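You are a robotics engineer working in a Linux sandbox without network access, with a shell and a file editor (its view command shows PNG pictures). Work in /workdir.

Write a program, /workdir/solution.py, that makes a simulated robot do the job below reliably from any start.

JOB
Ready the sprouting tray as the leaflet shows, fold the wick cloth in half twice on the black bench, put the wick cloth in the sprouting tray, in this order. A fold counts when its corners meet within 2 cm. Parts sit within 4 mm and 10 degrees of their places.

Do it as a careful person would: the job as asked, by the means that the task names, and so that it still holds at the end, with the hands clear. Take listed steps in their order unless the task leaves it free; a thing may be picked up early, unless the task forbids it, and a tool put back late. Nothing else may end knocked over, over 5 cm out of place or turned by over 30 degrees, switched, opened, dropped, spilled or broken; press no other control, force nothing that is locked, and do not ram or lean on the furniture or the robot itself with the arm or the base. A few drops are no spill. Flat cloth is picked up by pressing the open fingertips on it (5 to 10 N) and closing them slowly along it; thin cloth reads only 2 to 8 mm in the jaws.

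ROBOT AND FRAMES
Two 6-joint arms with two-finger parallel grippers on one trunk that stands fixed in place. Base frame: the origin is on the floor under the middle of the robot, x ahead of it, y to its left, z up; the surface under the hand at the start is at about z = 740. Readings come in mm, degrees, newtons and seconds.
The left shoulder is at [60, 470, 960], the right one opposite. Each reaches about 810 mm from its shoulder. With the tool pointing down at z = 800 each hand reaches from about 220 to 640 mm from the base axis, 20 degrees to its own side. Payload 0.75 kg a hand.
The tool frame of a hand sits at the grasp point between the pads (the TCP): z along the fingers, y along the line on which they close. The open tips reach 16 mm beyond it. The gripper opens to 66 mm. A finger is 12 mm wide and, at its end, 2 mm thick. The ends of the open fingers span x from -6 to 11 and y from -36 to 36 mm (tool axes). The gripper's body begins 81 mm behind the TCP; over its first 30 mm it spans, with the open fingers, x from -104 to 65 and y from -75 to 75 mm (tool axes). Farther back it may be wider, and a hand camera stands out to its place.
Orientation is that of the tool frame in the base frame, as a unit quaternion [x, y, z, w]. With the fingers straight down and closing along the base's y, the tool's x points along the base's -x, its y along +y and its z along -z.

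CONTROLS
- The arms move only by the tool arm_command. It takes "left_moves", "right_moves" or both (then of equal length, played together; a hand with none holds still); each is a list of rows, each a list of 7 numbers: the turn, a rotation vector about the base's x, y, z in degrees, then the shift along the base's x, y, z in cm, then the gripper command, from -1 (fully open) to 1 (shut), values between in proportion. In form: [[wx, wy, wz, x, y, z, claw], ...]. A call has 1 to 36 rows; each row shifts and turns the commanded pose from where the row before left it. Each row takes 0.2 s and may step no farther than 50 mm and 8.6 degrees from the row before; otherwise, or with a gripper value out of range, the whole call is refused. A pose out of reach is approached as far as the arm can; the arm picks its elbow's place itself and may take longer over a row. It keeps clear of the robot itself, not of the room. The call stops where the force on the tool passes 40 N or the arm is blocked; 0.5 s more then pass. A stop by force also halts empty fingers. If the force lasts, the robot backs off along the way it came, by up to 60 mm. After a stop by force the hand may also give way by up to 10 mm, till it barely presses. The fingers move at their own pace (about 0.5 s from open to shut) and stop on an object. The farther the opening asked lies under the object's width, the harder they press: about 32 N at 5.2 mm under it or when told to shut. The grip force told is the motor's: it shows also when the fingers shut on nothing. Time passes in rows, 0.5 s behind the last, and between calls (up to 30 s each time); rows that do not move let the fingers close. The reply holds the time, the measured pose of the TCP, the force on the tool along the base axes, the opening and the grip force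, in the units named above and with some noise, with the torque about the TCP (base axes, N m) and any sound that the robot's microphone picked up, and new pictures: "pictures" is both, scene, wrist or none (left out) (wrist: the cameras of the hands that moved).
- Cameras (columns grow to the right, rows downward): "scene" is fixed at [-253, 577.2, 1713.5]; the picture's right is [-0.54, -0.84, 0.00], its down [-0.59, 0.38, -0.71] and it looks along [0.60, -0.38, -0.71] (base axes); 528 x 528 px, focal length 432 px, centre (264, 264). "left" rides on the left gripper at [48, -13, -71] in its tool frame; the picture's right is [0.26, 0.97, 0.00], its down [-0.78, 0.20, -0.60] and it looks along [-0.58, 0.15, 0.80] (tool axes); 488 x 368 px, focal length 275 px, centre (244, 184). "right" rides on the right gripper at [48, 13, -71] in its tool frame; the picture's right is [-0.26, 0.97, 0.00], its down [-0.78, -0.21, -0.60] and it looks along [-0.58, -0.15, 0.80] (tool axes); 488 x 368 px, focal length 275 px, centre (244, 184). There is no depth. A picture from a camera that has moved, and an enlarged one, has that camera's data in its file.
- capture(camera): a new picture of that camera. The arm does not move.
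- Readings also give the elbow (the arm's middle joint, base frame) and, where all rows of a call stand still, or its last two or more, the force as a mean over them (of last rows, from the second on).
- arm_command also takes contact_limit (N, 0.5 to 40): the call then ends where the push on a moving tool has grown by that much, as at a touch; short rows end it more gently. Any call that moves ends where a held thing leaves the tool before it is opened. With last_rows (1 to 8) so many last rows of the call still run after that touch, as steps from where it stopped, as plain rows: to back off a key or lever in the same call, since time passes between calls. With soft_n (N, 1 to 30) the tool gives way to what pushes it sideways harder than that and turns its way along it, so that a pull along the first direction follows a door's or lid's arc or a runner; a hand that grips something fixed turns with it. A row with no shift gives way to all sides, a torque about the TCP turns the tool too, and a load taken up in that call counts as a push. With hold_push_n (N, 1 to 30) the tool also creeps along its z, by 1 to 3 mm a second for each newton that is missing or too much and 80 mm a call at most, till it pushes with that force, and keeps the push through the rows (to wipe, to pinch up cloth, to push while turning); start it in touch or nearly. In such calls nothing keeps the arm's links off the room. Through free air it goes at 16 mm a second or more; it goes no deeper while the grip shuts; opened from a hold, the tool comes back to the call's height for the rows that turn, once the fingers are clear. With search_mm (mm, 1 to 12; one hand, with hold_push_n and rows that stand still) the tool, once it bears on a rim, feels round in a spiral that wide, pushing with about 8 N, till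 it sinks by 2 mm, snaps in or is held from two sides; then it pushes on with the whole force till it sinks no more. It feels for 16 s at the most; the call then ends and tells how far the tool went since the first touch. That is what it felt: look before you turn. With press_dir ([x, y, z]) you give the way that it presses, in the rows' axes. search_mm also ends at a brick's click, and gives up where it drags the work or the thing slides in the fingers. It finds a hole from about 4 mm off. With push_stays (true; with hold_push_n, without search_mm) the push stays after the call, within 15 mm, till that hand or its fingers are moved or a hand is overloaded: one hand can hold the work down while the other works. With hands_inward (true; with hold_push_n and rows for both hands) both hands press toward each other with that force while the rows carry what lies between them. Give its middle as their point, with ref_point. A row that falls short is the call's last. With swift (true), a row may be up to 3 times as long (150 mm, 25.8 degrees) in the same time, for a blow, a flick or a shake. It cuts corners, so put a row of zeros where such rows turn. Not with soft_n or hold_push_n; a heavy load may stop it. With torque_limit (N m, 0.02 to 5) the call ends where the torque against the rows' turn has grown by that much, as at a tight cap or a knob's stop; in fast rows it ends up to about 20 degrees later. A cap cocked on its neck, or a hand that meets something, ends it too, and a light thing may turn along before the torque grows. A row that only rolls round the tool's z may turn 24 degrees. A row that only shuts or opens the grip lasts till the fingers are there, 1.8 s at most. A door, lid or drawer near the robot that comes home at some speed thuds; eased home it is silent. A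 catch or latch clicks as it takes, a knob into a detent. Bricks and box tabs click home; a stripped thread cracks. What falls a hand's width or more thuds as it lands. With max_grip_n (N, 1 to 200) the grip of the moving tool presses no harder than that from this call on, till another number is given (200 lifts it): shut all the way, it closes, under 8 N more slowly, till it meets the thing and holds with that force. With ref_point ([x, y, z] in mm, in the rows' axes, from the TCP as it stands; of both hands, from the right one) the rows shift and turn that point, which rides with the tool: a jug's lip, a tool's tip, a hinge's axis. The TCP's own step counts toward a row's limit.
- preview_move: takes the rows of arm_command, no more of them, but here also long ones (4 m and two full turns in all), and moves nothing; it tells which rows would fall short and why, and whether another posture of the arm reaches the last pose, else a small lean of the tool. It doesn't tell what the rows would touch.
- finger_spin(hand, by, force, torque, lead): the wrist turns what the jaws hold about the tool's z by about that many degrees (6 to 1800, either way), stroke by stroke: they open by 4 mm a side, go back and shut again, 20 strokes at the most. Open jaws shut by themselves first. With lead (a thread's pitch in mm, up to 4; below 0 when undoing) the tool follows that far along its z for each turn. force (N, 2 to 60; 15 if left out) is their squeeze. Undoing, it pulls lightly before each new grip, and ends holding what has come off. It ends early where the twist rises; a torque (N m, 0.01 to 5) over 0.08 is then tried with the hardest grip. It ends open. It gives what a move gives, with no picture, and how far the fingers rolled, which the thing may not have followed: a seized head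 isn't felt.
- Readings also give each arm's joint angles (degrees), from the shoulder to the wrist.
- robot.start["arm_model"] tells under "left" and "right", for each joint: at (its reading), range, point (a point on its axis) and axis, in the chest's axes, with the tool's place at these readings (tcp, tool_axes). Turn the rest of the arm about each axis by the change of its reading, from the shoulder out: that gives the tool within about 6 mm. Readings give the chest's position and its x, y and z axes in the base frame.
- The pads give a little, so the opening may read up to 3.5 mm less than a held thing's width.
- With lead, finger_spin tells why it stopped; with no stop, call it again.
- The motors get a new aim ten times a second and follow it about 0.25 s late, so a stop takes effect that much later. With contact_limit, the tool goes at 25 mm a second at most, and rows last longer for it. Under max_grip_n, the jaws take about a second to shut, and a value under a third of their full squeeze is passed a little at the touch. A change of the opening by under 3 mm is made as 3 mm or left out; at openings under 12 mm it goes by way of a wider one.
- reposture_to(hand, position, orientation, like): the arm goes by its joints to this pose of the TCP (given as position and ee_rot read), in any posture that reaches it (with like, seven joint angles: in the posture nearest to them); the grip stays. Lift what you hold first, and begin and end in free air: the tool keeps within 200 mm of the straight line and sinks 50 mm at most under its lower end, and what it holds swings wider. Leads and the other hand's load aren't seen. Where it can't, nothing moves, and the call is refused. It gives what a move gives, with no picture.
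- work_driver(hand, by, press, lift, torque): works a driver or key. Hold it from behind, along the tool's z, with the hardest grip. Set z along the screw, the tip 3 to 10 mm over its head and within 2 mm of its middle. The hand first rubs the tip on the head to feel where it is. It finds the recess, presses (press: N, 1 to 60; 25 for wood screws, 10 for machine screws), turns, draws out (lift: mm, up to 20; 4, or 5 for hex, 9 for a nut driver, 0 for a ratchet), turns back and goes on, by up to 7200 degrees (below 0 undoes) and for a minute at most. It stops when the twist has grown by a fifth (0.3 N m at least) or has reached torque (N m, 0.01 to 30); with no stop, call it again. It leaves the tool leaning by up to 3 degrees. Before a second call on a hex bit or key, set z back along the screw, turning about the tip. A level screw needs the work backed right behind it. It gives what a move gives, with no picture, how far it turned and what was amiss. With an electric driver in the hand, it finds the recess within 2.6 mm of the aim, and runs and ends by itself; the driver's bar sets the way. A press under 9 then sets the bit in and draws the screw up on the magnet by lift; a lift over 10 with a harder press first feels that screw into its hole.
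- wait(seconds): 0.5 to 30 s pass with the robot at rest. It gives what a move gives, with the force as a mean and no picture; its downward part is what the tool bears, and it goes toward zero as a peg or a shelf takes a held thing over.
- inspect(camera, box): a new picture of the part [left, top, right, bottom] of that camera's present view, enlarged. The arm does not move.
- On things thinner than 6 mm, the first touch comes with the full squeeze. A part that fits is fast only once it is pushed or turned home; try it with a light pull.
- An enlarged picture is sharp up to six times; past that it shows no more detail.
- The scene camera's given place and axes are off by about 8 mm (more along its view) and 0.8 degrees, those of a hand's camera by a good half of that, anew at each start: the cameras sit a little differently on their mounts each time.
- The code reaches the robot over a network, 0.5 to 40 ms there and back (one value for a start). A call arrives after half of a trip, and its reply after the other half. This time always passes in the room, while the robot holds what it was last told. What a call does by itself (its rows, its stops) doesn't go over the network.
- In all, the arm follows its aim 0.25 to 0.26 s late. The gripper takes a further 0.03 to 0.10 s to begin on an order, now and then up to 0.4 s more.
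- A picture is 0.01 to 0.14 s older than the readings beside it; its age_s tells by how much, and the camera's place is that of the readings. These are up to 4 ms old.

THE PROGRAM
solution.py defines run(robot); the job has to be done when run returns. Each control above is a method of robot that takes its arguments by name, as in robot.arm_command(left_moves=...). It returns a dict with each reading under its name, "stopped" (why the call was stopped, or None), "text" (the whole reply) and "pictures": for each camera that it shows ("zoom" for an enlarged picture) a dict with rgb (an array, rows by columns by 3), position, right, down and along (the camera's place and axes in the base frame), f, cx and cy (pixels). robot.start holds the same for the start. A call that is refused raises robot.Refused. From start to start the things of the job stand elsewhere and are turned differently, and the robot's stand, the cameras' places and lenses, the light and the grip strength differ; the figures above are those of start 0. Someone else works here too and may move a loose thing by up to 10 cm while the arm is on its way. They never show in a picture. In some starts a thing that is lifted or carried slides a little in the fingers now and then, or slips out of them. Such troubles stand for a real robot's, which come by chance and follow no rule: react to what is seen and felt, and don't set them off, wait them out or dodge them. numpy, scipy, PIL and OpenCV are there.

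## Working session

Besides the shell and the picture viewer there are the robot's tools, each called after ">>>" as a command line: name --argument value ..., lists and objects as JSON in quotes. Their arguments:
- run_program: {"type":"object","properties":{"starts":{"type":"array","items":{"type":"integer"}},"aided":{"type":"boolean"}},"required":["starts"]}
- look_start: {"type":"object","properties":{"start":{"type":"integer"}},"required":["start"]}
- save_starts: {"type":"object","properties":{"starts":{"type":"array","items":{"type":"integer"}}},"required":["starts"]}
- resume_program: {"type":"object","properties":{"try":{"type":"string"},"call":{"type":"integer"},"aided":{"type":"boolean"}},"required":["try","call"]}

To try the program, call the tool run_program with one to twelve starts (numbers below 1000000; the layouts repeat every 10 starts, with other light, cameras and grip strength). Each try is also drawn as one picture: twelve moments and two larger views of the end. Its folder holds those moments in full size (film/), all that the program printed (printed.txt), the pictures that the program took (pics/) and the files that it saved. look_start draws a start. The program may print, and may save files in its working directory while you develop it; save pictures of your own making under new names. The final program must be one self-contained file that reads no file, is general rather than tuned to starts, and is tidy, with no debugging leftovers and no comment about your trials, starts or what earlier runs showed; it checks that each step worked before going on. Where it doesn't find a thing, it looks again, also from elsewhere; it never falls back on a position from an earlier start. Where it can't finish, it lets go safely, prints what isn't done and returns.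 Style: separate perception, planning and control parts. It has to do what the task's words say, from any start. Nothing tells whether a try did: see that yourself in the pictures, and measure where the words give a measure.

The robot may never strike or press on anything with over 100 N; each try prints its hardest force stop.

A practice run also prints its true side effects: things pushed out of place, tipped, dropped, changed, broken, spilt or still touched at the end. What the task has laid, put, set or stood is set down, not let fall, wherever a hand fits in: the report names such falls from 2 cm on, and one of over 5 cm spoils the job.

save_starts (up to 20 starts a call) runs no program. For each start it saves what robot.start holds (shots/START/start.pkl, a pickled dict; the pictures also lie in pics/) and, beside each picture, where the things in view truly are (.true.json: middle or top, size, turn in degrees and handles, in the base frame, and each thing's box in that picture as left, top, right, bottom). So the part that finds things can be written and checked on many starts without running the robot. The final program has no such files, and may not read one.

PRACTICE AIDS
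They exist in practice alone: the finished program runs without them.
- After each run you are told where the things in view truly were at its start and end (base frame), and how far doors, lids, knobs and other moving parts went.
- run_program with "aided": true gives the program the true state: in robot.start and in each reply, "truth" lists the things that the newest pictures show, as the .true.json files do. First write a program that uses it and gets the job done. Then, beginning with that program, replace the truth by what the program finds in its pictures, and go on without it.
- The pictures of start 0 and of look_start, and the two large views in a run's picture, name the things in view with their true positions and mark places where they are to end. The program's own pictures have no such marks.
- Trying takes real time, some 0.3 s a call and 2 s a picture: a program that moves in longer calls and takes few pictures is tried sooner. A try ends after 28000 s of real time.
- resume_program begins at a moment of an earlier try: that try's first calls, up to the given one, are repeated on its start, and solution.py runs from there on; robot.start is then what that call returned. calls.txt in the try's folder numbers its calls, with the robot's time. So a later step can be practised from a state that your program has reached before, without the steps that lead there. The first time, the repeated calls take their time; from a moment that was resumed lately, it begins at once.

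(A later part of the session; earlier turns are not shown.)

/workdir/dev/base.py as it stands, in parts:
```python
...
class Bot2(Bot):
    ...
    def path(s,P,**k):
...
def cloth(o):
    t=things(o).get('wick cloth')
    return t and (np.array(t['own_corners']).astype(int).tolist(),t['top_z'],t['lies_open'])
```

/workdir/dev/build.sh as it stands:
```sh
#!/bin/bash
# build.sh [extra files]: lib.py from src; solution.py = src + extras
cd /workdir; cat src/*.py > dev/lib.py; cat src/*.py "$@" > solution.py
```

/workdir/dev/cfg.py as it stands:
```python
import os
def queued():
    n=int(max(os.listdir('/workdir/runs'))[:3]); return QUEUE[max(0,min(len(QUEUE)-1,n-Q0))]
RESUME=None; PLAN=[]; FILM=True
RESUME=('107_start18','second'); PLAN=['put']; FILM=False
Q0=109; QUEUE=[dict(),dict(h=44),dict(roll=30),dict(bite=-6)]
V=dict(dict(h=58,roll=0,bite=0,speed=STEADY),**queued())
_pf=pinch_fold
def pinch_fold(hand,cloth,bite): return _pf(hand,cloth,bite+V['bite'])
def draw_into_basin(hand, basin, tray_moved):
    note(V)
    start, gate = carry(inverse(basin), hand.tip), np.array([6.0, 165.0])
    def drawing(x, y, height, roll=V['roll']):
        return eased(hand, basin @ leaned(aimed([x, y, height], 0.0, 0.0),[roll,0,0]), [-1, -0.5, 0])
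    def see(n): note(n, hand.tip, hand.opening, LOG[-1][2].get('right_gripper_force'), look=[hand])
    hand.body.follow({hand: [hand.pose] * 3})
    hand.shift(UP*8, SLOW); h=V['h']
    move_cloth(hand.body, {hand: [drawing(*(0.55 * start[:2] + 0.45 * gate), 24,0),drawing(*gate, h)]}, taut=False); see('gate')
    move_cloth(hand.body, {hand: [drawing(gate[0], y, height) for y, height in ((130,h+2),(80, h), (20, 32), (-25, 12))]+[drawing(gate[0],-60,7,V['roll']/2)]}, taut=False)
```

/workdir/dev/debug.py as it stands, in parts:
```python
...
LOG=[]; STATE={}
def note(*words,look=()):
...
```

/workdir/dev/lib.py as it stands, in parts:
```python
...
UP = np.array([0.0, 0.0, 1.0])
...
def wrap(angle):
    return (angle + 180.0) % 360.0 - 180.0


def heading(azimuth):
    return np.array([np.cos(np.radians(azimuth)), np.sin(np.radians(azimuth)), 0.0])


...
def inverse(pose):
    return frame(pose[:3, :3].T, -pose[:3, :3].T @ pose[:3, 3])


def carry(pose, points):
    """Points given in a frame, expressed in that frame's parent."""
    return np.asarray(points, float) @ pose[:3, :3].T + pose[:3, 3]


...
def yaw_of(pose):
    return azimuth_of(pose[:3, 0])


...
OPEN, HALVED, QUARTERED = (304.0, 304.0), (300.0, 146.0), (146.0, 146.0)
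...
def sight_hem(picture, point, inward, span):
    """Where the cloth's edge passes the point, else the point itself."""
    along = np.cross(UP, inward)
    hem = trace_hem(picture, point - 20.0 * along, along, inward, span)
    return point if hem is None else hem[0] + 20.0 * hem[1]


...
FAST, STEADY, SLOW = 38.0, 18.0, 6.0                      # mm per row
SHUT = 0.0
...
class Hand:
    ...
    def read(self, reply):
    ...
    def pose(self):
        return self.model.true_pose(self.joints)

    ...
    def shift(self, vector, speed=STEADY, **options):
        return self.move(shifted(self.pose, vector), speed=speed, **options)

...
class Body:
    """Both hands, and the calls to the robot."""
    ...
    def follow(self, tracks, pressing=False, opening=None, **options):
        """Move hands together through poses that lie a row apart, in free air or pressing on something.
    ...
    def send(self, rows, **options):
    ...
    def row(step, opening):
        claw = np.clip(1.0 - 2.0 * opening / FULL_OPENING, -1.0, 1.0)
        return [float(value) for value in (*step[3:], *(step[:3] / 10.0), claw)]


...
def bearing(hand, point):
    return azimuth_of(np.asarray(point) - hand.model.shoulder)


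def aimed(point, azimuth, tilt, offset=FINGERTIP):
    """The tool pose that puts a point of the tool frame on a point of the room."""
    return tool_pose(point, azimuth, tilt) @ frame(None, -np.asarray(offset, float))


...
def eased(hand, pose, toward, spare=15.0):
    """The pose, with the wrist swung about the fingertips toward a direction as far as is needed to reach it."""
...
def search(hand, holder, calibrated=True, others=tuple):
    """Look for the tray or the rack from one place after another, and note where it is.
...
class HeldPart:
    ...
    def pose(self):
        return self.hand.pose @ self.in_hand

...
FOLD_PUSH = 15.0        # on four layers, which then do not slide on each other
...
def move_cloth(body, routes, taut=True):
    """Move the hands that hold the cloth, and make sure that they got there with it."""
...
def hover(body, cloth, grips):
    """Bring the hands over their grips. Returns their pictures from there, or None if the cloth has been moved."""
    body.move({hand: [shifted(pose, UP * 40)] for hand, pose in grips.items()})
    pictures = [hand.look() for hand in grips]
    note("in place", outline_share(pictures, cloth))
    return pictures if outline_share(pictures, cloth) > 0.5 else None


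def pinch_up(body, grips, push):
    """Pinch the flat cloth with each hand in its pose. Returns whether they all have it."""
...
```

View /workdir/view/a.png

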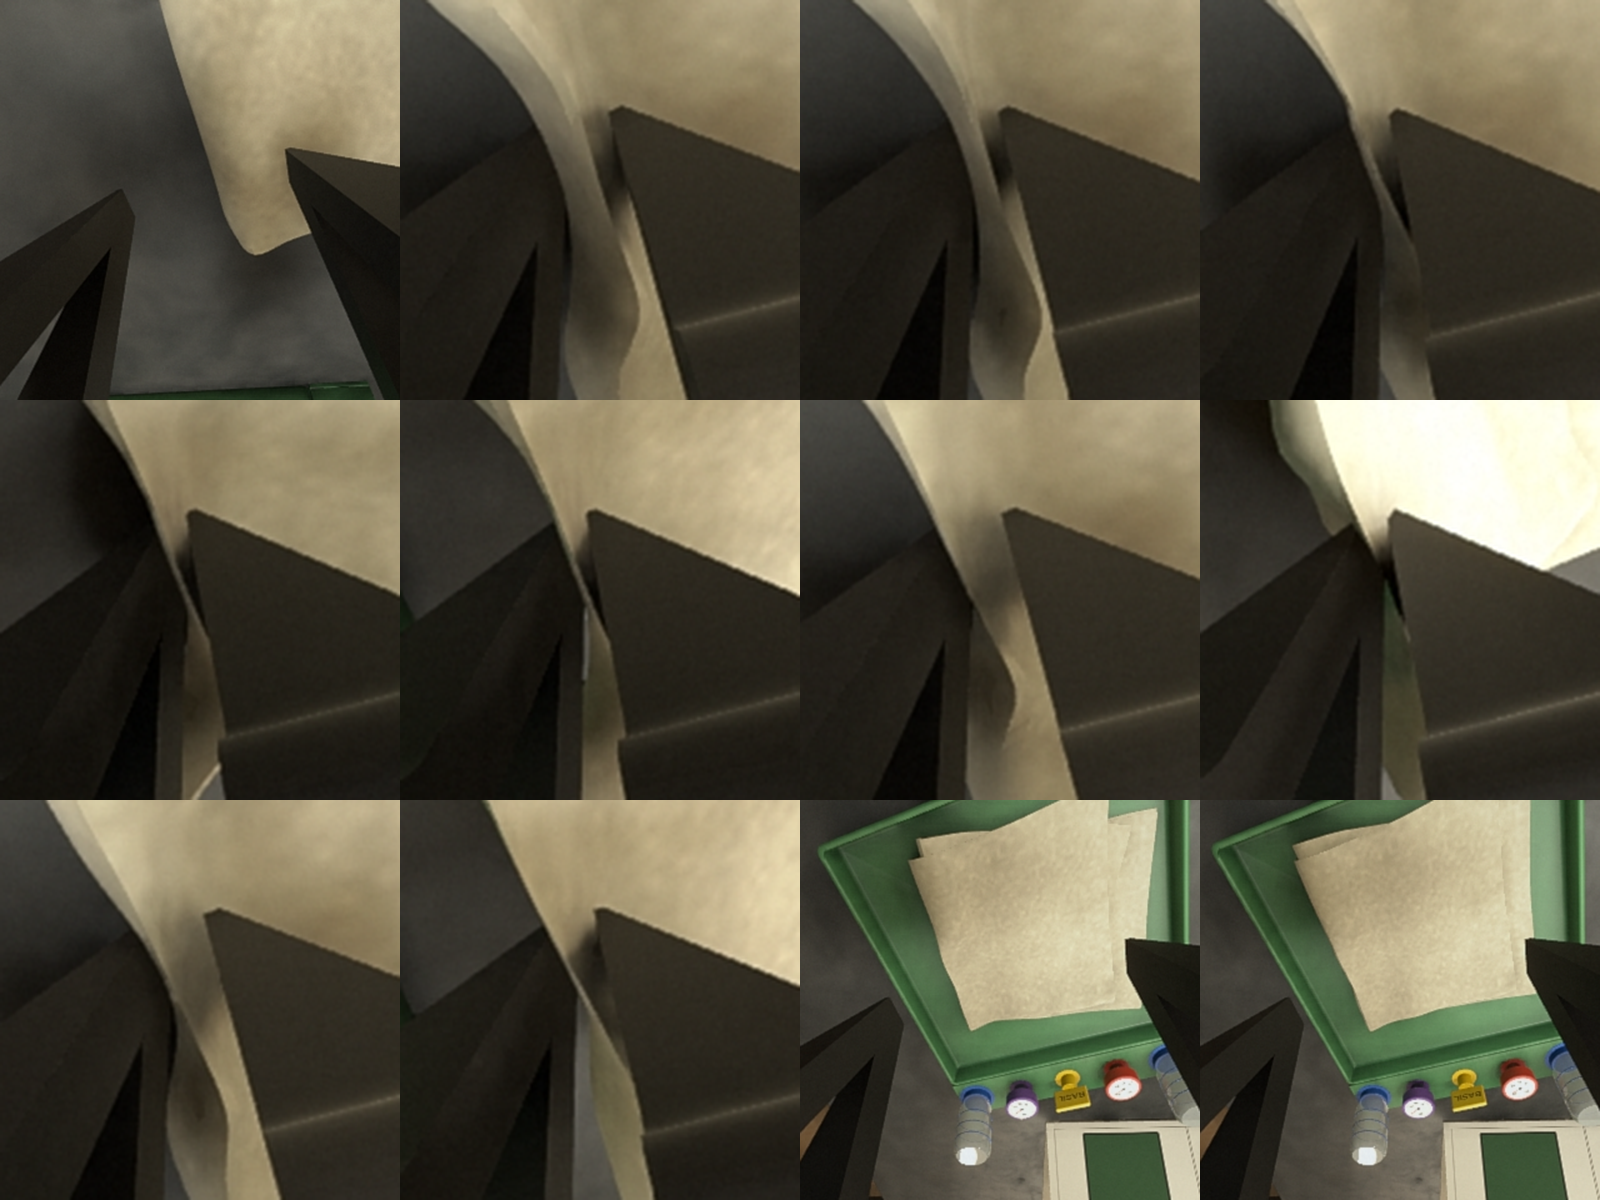

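```bash
cd /workdir && python3 - <<'E'
s=open('dev/cfg.py').read()
s=s[:s.index("RESUME=('107_start18','second')")]
s+='''RESUME=('107_start18','second'); PLAN=['put']; FILM=False
Q0=113; QUEUE=[dict(bite=31),dict(along=1,bite=9,open=30,push=10),dict(bite=25,push=8)]
V=dict(dict(along=0,bite=23,open=46,push=15,count=4),**queued())
PINCH_OPENING=V['open']; FOLD_PUSH=V['push']
def _pinch(self,hands,push):
    for hand in hands: hand.load=-push
    self.follow({hand: [hand.pose] * 2 for hand in hands}, pressing=True)
    rows={hand:[self.row(np.array([0,0,0.6*(-1)**i,0,0,0]),w) for i,w in enumerate(np.linspace(hand.opening,14.0,V['count']+1)[1:])]+[self.row(np.zeros(6),SHUT)] for hand in hands}
    self.send(rows)
    for hand in hands: hand.load,hand.aperture=0.0,SHUT
Body.pinch=_pinch
def fold_grip(hand, cloth, fold):
    azimuth = yaw_of(cloth.pose) - 90.0*(1-V['along'])
    toward = heading(azimuth + 180.0 * (abs(wrap(azimuth - bearing(hand, fold))) < 90.0))
    return eased(hand, aimed(fold + 2.0 * UP, azimuth, 0.0), toward, 20.0)
def pinch_fold(hand, cloth, bite):
    along = cloth.pose[:3, 0]
    fold = carry(cloth.pose, [-QUARTERED[0] / 2, -12.0, 0.0])
    hand.aperture = PINCH_OPENING
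    pictures = hover(hand.body, cloth, {hand: fold_grip(hand, cloth, fold)})
    fold = sight_hem(pictures[0], fold, along, 16.0) + (V['bite'] - PINCH_OPENING / 2*(1-V['along'])) * along
    note("  fold", fold)
    return pinch_up(hand.body, {hand: fold_grip(hand, cloth, fold)}, FOLD_PUSH)
def draw_into_basin(hand, basin, tray_moved):
    note(V)
    start, gate = carry(inverse(basin), hand.tip), np.array([6.0, 165.0])
    def drawing(x, y, height):
        return eased(hand, basin @ aimed([x, y, height], 90.0*V['along'], 0.0), [-1, -0.5, 0])
    def see(n): note(n, hand.tip, hand.opening, LOG[-1][2].get('right_gripper_force'), look=[hand])
    hand.body.follow({hand: [hand.pose] * 2})
    hand.shift(UP*8, SLOW); h=58
    move_cloth(hand.body, {hand: [drawing(*(0.55 * start[:2] + 0.45 * gate), 24),drawing(*gate, h)]}, taut=False); see('gate')
    move_cloth(hand.body, {hand: [drawing(gate[0], y, height) for y, height in ((130,h+2),(80, h), (20, 32), (-25, 12),(-60,7))]}, taut=False)
'''
open('dev/cfg.py','w').write(s)
E
dev/build.sh dev/debug.py dev/cfg.py
```

```text
(no output)
```

>>> resume_program --try "107_start18" --call 228 --aided true

```text
start 18: the program ran to its end; ended at 360 s after 20 calls; force stops 0; side effects: none; picture: runs/113_start18/film.png
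truly, at the start (base frame, mm): sprouting tray middle [460.0, -405.0, 753.0], turned -78.0 degrees; drip feeder middle [722.0, 267.0, 789.0], turned -78.0 degrees; dial thermometer middle [534.0, 227.0, 769.0], turned -78.0 degrees; name stake middle [628.0, 247.0, 774.0], turned -78.0 degrees; moisture meter middle [581.0, 237.0, 769.0], turned -78.0 degrees; drip feeder middle [675.0, 257.0, 789.0], turned -78.0 degrees; wick cloth middle [486.0, -56.0, 740.0], its own corners [[325.0, 97.0, 741.0], [333.0, -206.0, 741.0], [637.0, -203.0, 741.0], [629.0, 99.0, 741.0]], 100% lying open; black bench top [615.0, -95.0, 740.0], turned -90.0 degrees; sprouting tray top [439.0, -410.0, 744.0], turned -78.0 degrees; leaflet middle [765.0, -194.0, 873.0], turned -92.0 degrees
truly, at the end (base frame, mm): sprouting tray middle [461.0, -405.0, 753.0], turned -77.0 degrees; drip feeder middle [548.0, -291.0, 789.0], turned -77.0 degrees; dial thermometer middle [558.0, -336.0, 769.0], turned -77.0 degrees; name stake middle [568.0, -380.0, 774.0], turned -76.0 degrees; moisture meter middle [578.0, -425.0, 769.0], turned -77.0 degrees; drip feeder middle [589.0, -470.0, 789.0], turned -78.0 degrees; wick cloth middle [444.0, -413.0, 748.0], its own corners [[363.0, -350.0, 746.0], [374.0, -340.0, 745.0], [375.0, -337.0, 745.0], [378.0, -347.0, 747.0]], 27% lying open; black bench top [615.0, -95.0, 740.0], turned -90.0 degrees; sprouting tray top [440.0, -410.0, 744.0], turned -77.0 degrees; socket block middle [519.0, 310.0, 753.0], turned -89.0 degrees
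```

>>> resume_program --try "107_start18" --call 228 --aided true

```text
start 18: the program ran to its end; ended at 374 s after 23 calls; force stops 0; side effects: none; picture: runs/114_start18/film.png
truly, at the start (base frame, mm): sprouting tray middle [460.0, -405.0, 753.0], turned -78.0 degrees; drip feeder middle [722.0, 267.0, 789.0], turned -78.0 degrees; dial thermometer middle [534.0, 227.0, 769.0], turned -78.0 degrees; name stake middle [628.0, 247.0, 774.0], turned -78.0 degrees; moisture meter middle [581.0, 237.0, 769.0], turned -78.0 degrees; drip feeder middle [675.0, 257.0, 789.0], turned -78.0 degrees; wick cloth middle [486.0, -56.0, 740.0], its own corners [[325.0, 97.0, 741.0], [333.0, -206.0, 741.0], [637.0, -203.0, 741.0], [629.0, 99.0, 741.0]], 100% lying open; black bench top [615.0, -95.0, 740.0], turned -90.0 degrees; sprouting tray top [439.0, -410.0, 744.0], turned -78.0 degrees; leaflet middle [765.0, -194.0, 873.0], turned -92.0 degrees
truly, at the end (base frame, mm): sprouting tray middle [461.0, -405.0, 753.0], turned -77.0 degrees; drip feeder middle [548.0, -291.0, 789.0], turned -77.0 degrees; dial thermometer middle [558.0, -336.0, 769.0], turned -77.0 degrees; name stake middle [568.0, -380.0, 774.0], turned -76.0 degrees; moisture meter middle [578.0, -425.0, 769.0], turned -77.0 degrees; drip feeder middle [589.0, -470.0, 789.0], turned -78.0 degrees; wick cloth middle [443.0, -401.0, 749.0], its own corners [[377.0, -326.0, 747.0], [385.0, -322.0, 745.0], [388.0, -317.0, 745.0], [387.0, -320.0, 749.0]], 27% lying open; black bench top [615.0, -95.0, 740.0], turned -90.0 degrees; sprouting tray top [440.0, -410.0, 744.0], turned -77.0 degrees; socket block middle [519.0, 310.0, 753.0], turned -89.0 degrees
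```

>>> resume_program --try "107_start18" --call 228 --aided true

```text
start 18: the program ran to its end; ended at 364 s after 20 calls; force stops 0; side effects: none; picture: runs/115_start18/film.png
truly, at the start (base frame, mm): sprouting tray middle [460.0, -405.0, 753.0], turned -78.0 degrees; drip feeder middle [722.0, 267.0, 789.0], turned -78.0 degrees; dial thermometer middle [534.0, 227.0, 769.0], turned -78.0 degrees; name stake middle [628.0, 247.0, 774.0], turned -78.0 degrees; moisture meter middle [581.0, 237.0, 769.0], turned -78.0 degrees; drip feeder middle [675.0, 257.0, 789.0], turned -78.0 degrees; wick cloth middle [486.0, -56.0, 740.0], its own corners [[325.0, 97.0, 741.0], [333.0, -206.0, 741.0], [637.0, -203.0, 741.0], [629.0, 99.0, 741.0]], 100% lying open; black bench top [615.0, -95.0, 740.0], turned -90.0 degrees; sprouting tray top [439.0, -410.0, 744.0], turned -78.0 degrees; leaflet middle [765.0, -194.0, 873.0], turned -92.0 degrees
truly, at the end (base frame, mm): sprouting tray middle [461.0, -405.0, 753.0], turned -77.0 degrees; drip feeder middle [548.0, -291.0, 789.0], turned -77.0 degrees; dial thermometer middle [558.0, -336.0, 769.0], turned -77.0 degrees; name stake middle [568.0, -380.0, 774.0], turned -76.0 degrees; moisture meter middle [578.0, -425.0, 769.0], turned -77.0 degrees; drip feeder middle [589.0, -470.0, 789.0], turned -78.0 degrees; wick cloth middle [422.0, -415.0, 747.0], its own corners [[326.0, -373.0, 745.0], [337.0, -358.0, 745.0], [338.0, -357.0, 745.0], [342.0, -366.0, 747.0]], 27% lying open; black bench top [615.0, -95.0, 740.0], turned -90.0 degrees; sprouting tray top [440.0, -410.0, 744.0], turned -77.0 degrees; socket block middle [519.0, 310.0, 753.0], turned -89.0 degrees
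```

```bash
cd /workdir; python3 dev/shift.py 113; grep -h "pinched\|'bite'\|\] gate\|\] down" runs/11[3-5]*/notes.txt
```

```text
113_start18
   folded  yaw   23 along [-2.  1.  5. -4.] across [ 3.  1. -1. -3.] z [4. 1. 1. 3.] spread 9
   held    yaw   17 along [-2.  1.  5. -4.] across [ 3.  1. -0. -3.] z [4. 1. 1. 3.] spread 9
   gate    yaw   81 along [-4.  1.  5. -3.] across [ 5. -0. -1. -4.] z [3. 1. 1. 3.] spread 11
   folded  yaw   95 along [-6.  3.  6. -4.] across [10. -2. -3. -5.] z [6. 5. 5. 7.] spread 18
114_start18
   folded  yaw   21 along [-2.  1.  5. -4.] across [ 3.  1. -1. -3.] z [4. 1. 1. 3.] spread 9
   held    yaw   17 along [-10.   3.   7.   0.] across [11. -2. -3. -6.] z [2. 1. 1. 4.] spread 23
   gate    yaw   54 along [-14.   3.   8.   3.] across [13. -3. -3. -7.] z [1. 1. 1. 3.] spread 27
   folded  yaw   77 along [-6. -1.  5.  2.] across [ 6. -1. -3. -2.] z [7. 5. 5. 9.] spread 14
   folded  yaw   88 along [-5. -1.  4.  1.] across [ 7. -1. -4. -3.] z [7. 5. 5. 9.] spread 14
115_start18
   folded  yaw   23 along [-2.  1.  5. -4.] across [ 3.  1. -1. -3.] z [4. 1. 1. 3.] spread 9
   held    yaw   16 along [-2.  0.  5. -4.] across [ 4. -0. -0. -3.] z [3. 1. 1. 3.] spread 9
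   gate    yaw  102 along [-3.  1.  6. -3.] across [ 9. -1. -2. -5.] z [2. 1. 1. 3.] spread 14
   folded  yaw  107 along [-6.  5.  6. -4.] across [12. -3. -4. -5.] z [5. 5. 5. 7.] spread 20
[235 337s] down [0.8 0.3 1.3]
[237 340s] pinched (array([ 1.2, -0.2, -1.7]), 10.0)
[238 340s] {'along': 0, 'bite': 31, 'open': 46, 'push': 15, 'count': 4}
[242 350s] gate [ 411.  -244.3  806.6] 2.90 5.70
[236 337s] down [-0.2 -0.1  1.6]
[238 345s] pinched (array([-1. , -2.9, -1.4]), 8.2)
[239 345s] {'along': 1, 'bite': 9, 'open': 30, 'push': 10, 'count': 4}
[243 354s] gate [ 412.4 -242.2  808.9] 1.70 25.10
[235 337s] down [-0.2 -0.9  0.3]
[237 345s] pinched (array([ 1.9, -0.4, -1.6]), 9.9)
[238 345s] {'along': 0, 'bite': 25, 'open': 46, 'push': 8, 'count': 4}
[242 355s] gate [ 412.7 -245.4  806.1] 2.80 7.00
```

```bash
cd /workdir && python3 - <<'E'
import re,glob,os,numpy as np
np.set_printoptions(precision=0,suppress=True,linewidth=200)
for d in sorted(glob.glob('runs/*')):
    if not 92<=int(os.path.basename(d)[:3])<=107 or not os.path.exists(d+'/notes.txt'): continue
    L=open(d+'/notes.txt').read().split('\n'); last=None; out=[]
    for l in L:
        m=re.search(r'TRUE (\S+) top',l)
        if m: last=np.array(eval(m.group(1)),float)
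        if last is None: continue
        for key in ('] moved','== second','] closed'):
            if key in l and np.linalg.norm(last[0]-last[3])<40 and np.linalg.norm(last[0]-last[1])>280:
                u=(last[1]+last[2]-last[0]-last[3])[:2]; u/=np.linalg.norm(u); R=np.array([u,[-u[1],u[0]]])
                out.append('%s near %s far %s'%(key[2:8],R@(last[0]-last[3])[:2],R@(last[1]-last[2])[:2]))
    print(os.path.basename(d),' | '.join(out))
E
```

```text
092_start6 moved near [ -9. -19.] far [ -8. -16.] |  secon near [-6.  1.] far [-5. -3.] | closed near [-6. -0.] far [-16. -16.] | moved near [-6. -0.] far [-16. -16.]
093_start8 moved near [ -6. -15.] far [ -6. -11.] |  secon near [-3.  2.] far [-5. -0.] | closed near [-2. -6.] far [-5.  1.] | moved near [-2. -6.] far [-5.  1.]
094_start16 moved near [-9. -4.] far [ -8. -16.] |  secon near [-8. -3.] far [-7. -2.] | closed near [-5. -3.] far [-9. -0.] | moved near [-5. -3.] far [-9. -0.]
095_start9 moved near [ -9. -12.] far [ -8. -13.] |  secon near [-7. -2.] far [-7. -2.] | closed near [-5. -3.] far [-8. -1.] | moved near [-5. -3.] far [-8. -1.]
096_start0 moved near [ -7. -15.] far [-6. -6.] |  secon near [-5.  4.] far [-4.  1.]
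097_start1 
099_start1 moved near [ -8. -15.] far [ -6. -12.] |  secon near [-5.  3.] far [-4. -0.]
100_start1 closed near [ 10. -18.] far [-4.  0.] | moved near [ 10. -18.] far [-4.  0.]
101_start2 moved near [ -7. -18.] far [ -5. -14.] |  secon near [2. 6.] far [-5.  1.] | closed near [-5. 24.] far [-1. -0.] | moved near [-5. 24.] far [-1. -0.]
102_start2 moved near [ -8. -17.] far [-7. -3.] |  secon near [-1.  2.] far [-5. -1.] | closed near [-8. -5.] far [-4. -2.] | moved near [-8. -5.] far [-4. -2.]
103_start2 moved near [ -6. -21.] far [-5. -9.] |  secon near [-4.  4.] far [-5.  1.] | closed near [-2.  1.] far [-5.  1.] | moved near [-2.  1.] far [-5.  1.]
104_start14 moved near [-9.  0.] far [ -7. -14.] |  secon near [-6.  2.] far [-6.  2.] | closed near [-5. -0.] far [-6.  1.] | moved near [-5. -0.] far [-6.  1.]
105_start15 moved near [ -8. -26.] far [ -7. -17.] |  secon near [-6.  1.] far [-7.  1.] | closed near [-4.  1.] far [-6. -0.] | moved near [-4.  1.] far [-6. -0.]
106_start26 moved near [ -7. -16.] far [-6. -5.] |  secon near [-7. -1.] far [-6. -1.] | closed near [-7. -2.] far [-10.   1.] | moved near [-7. -2.] far [-10.   1.]
107_start18 moved near [ -7. -19.] far [-6. -8.] |  secon near [-6.  4.] far [-5.  0.] | closed near [-4.  1.] far [-5.  2.] | moved near [-4.  1.] far [-5.  2.]
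```

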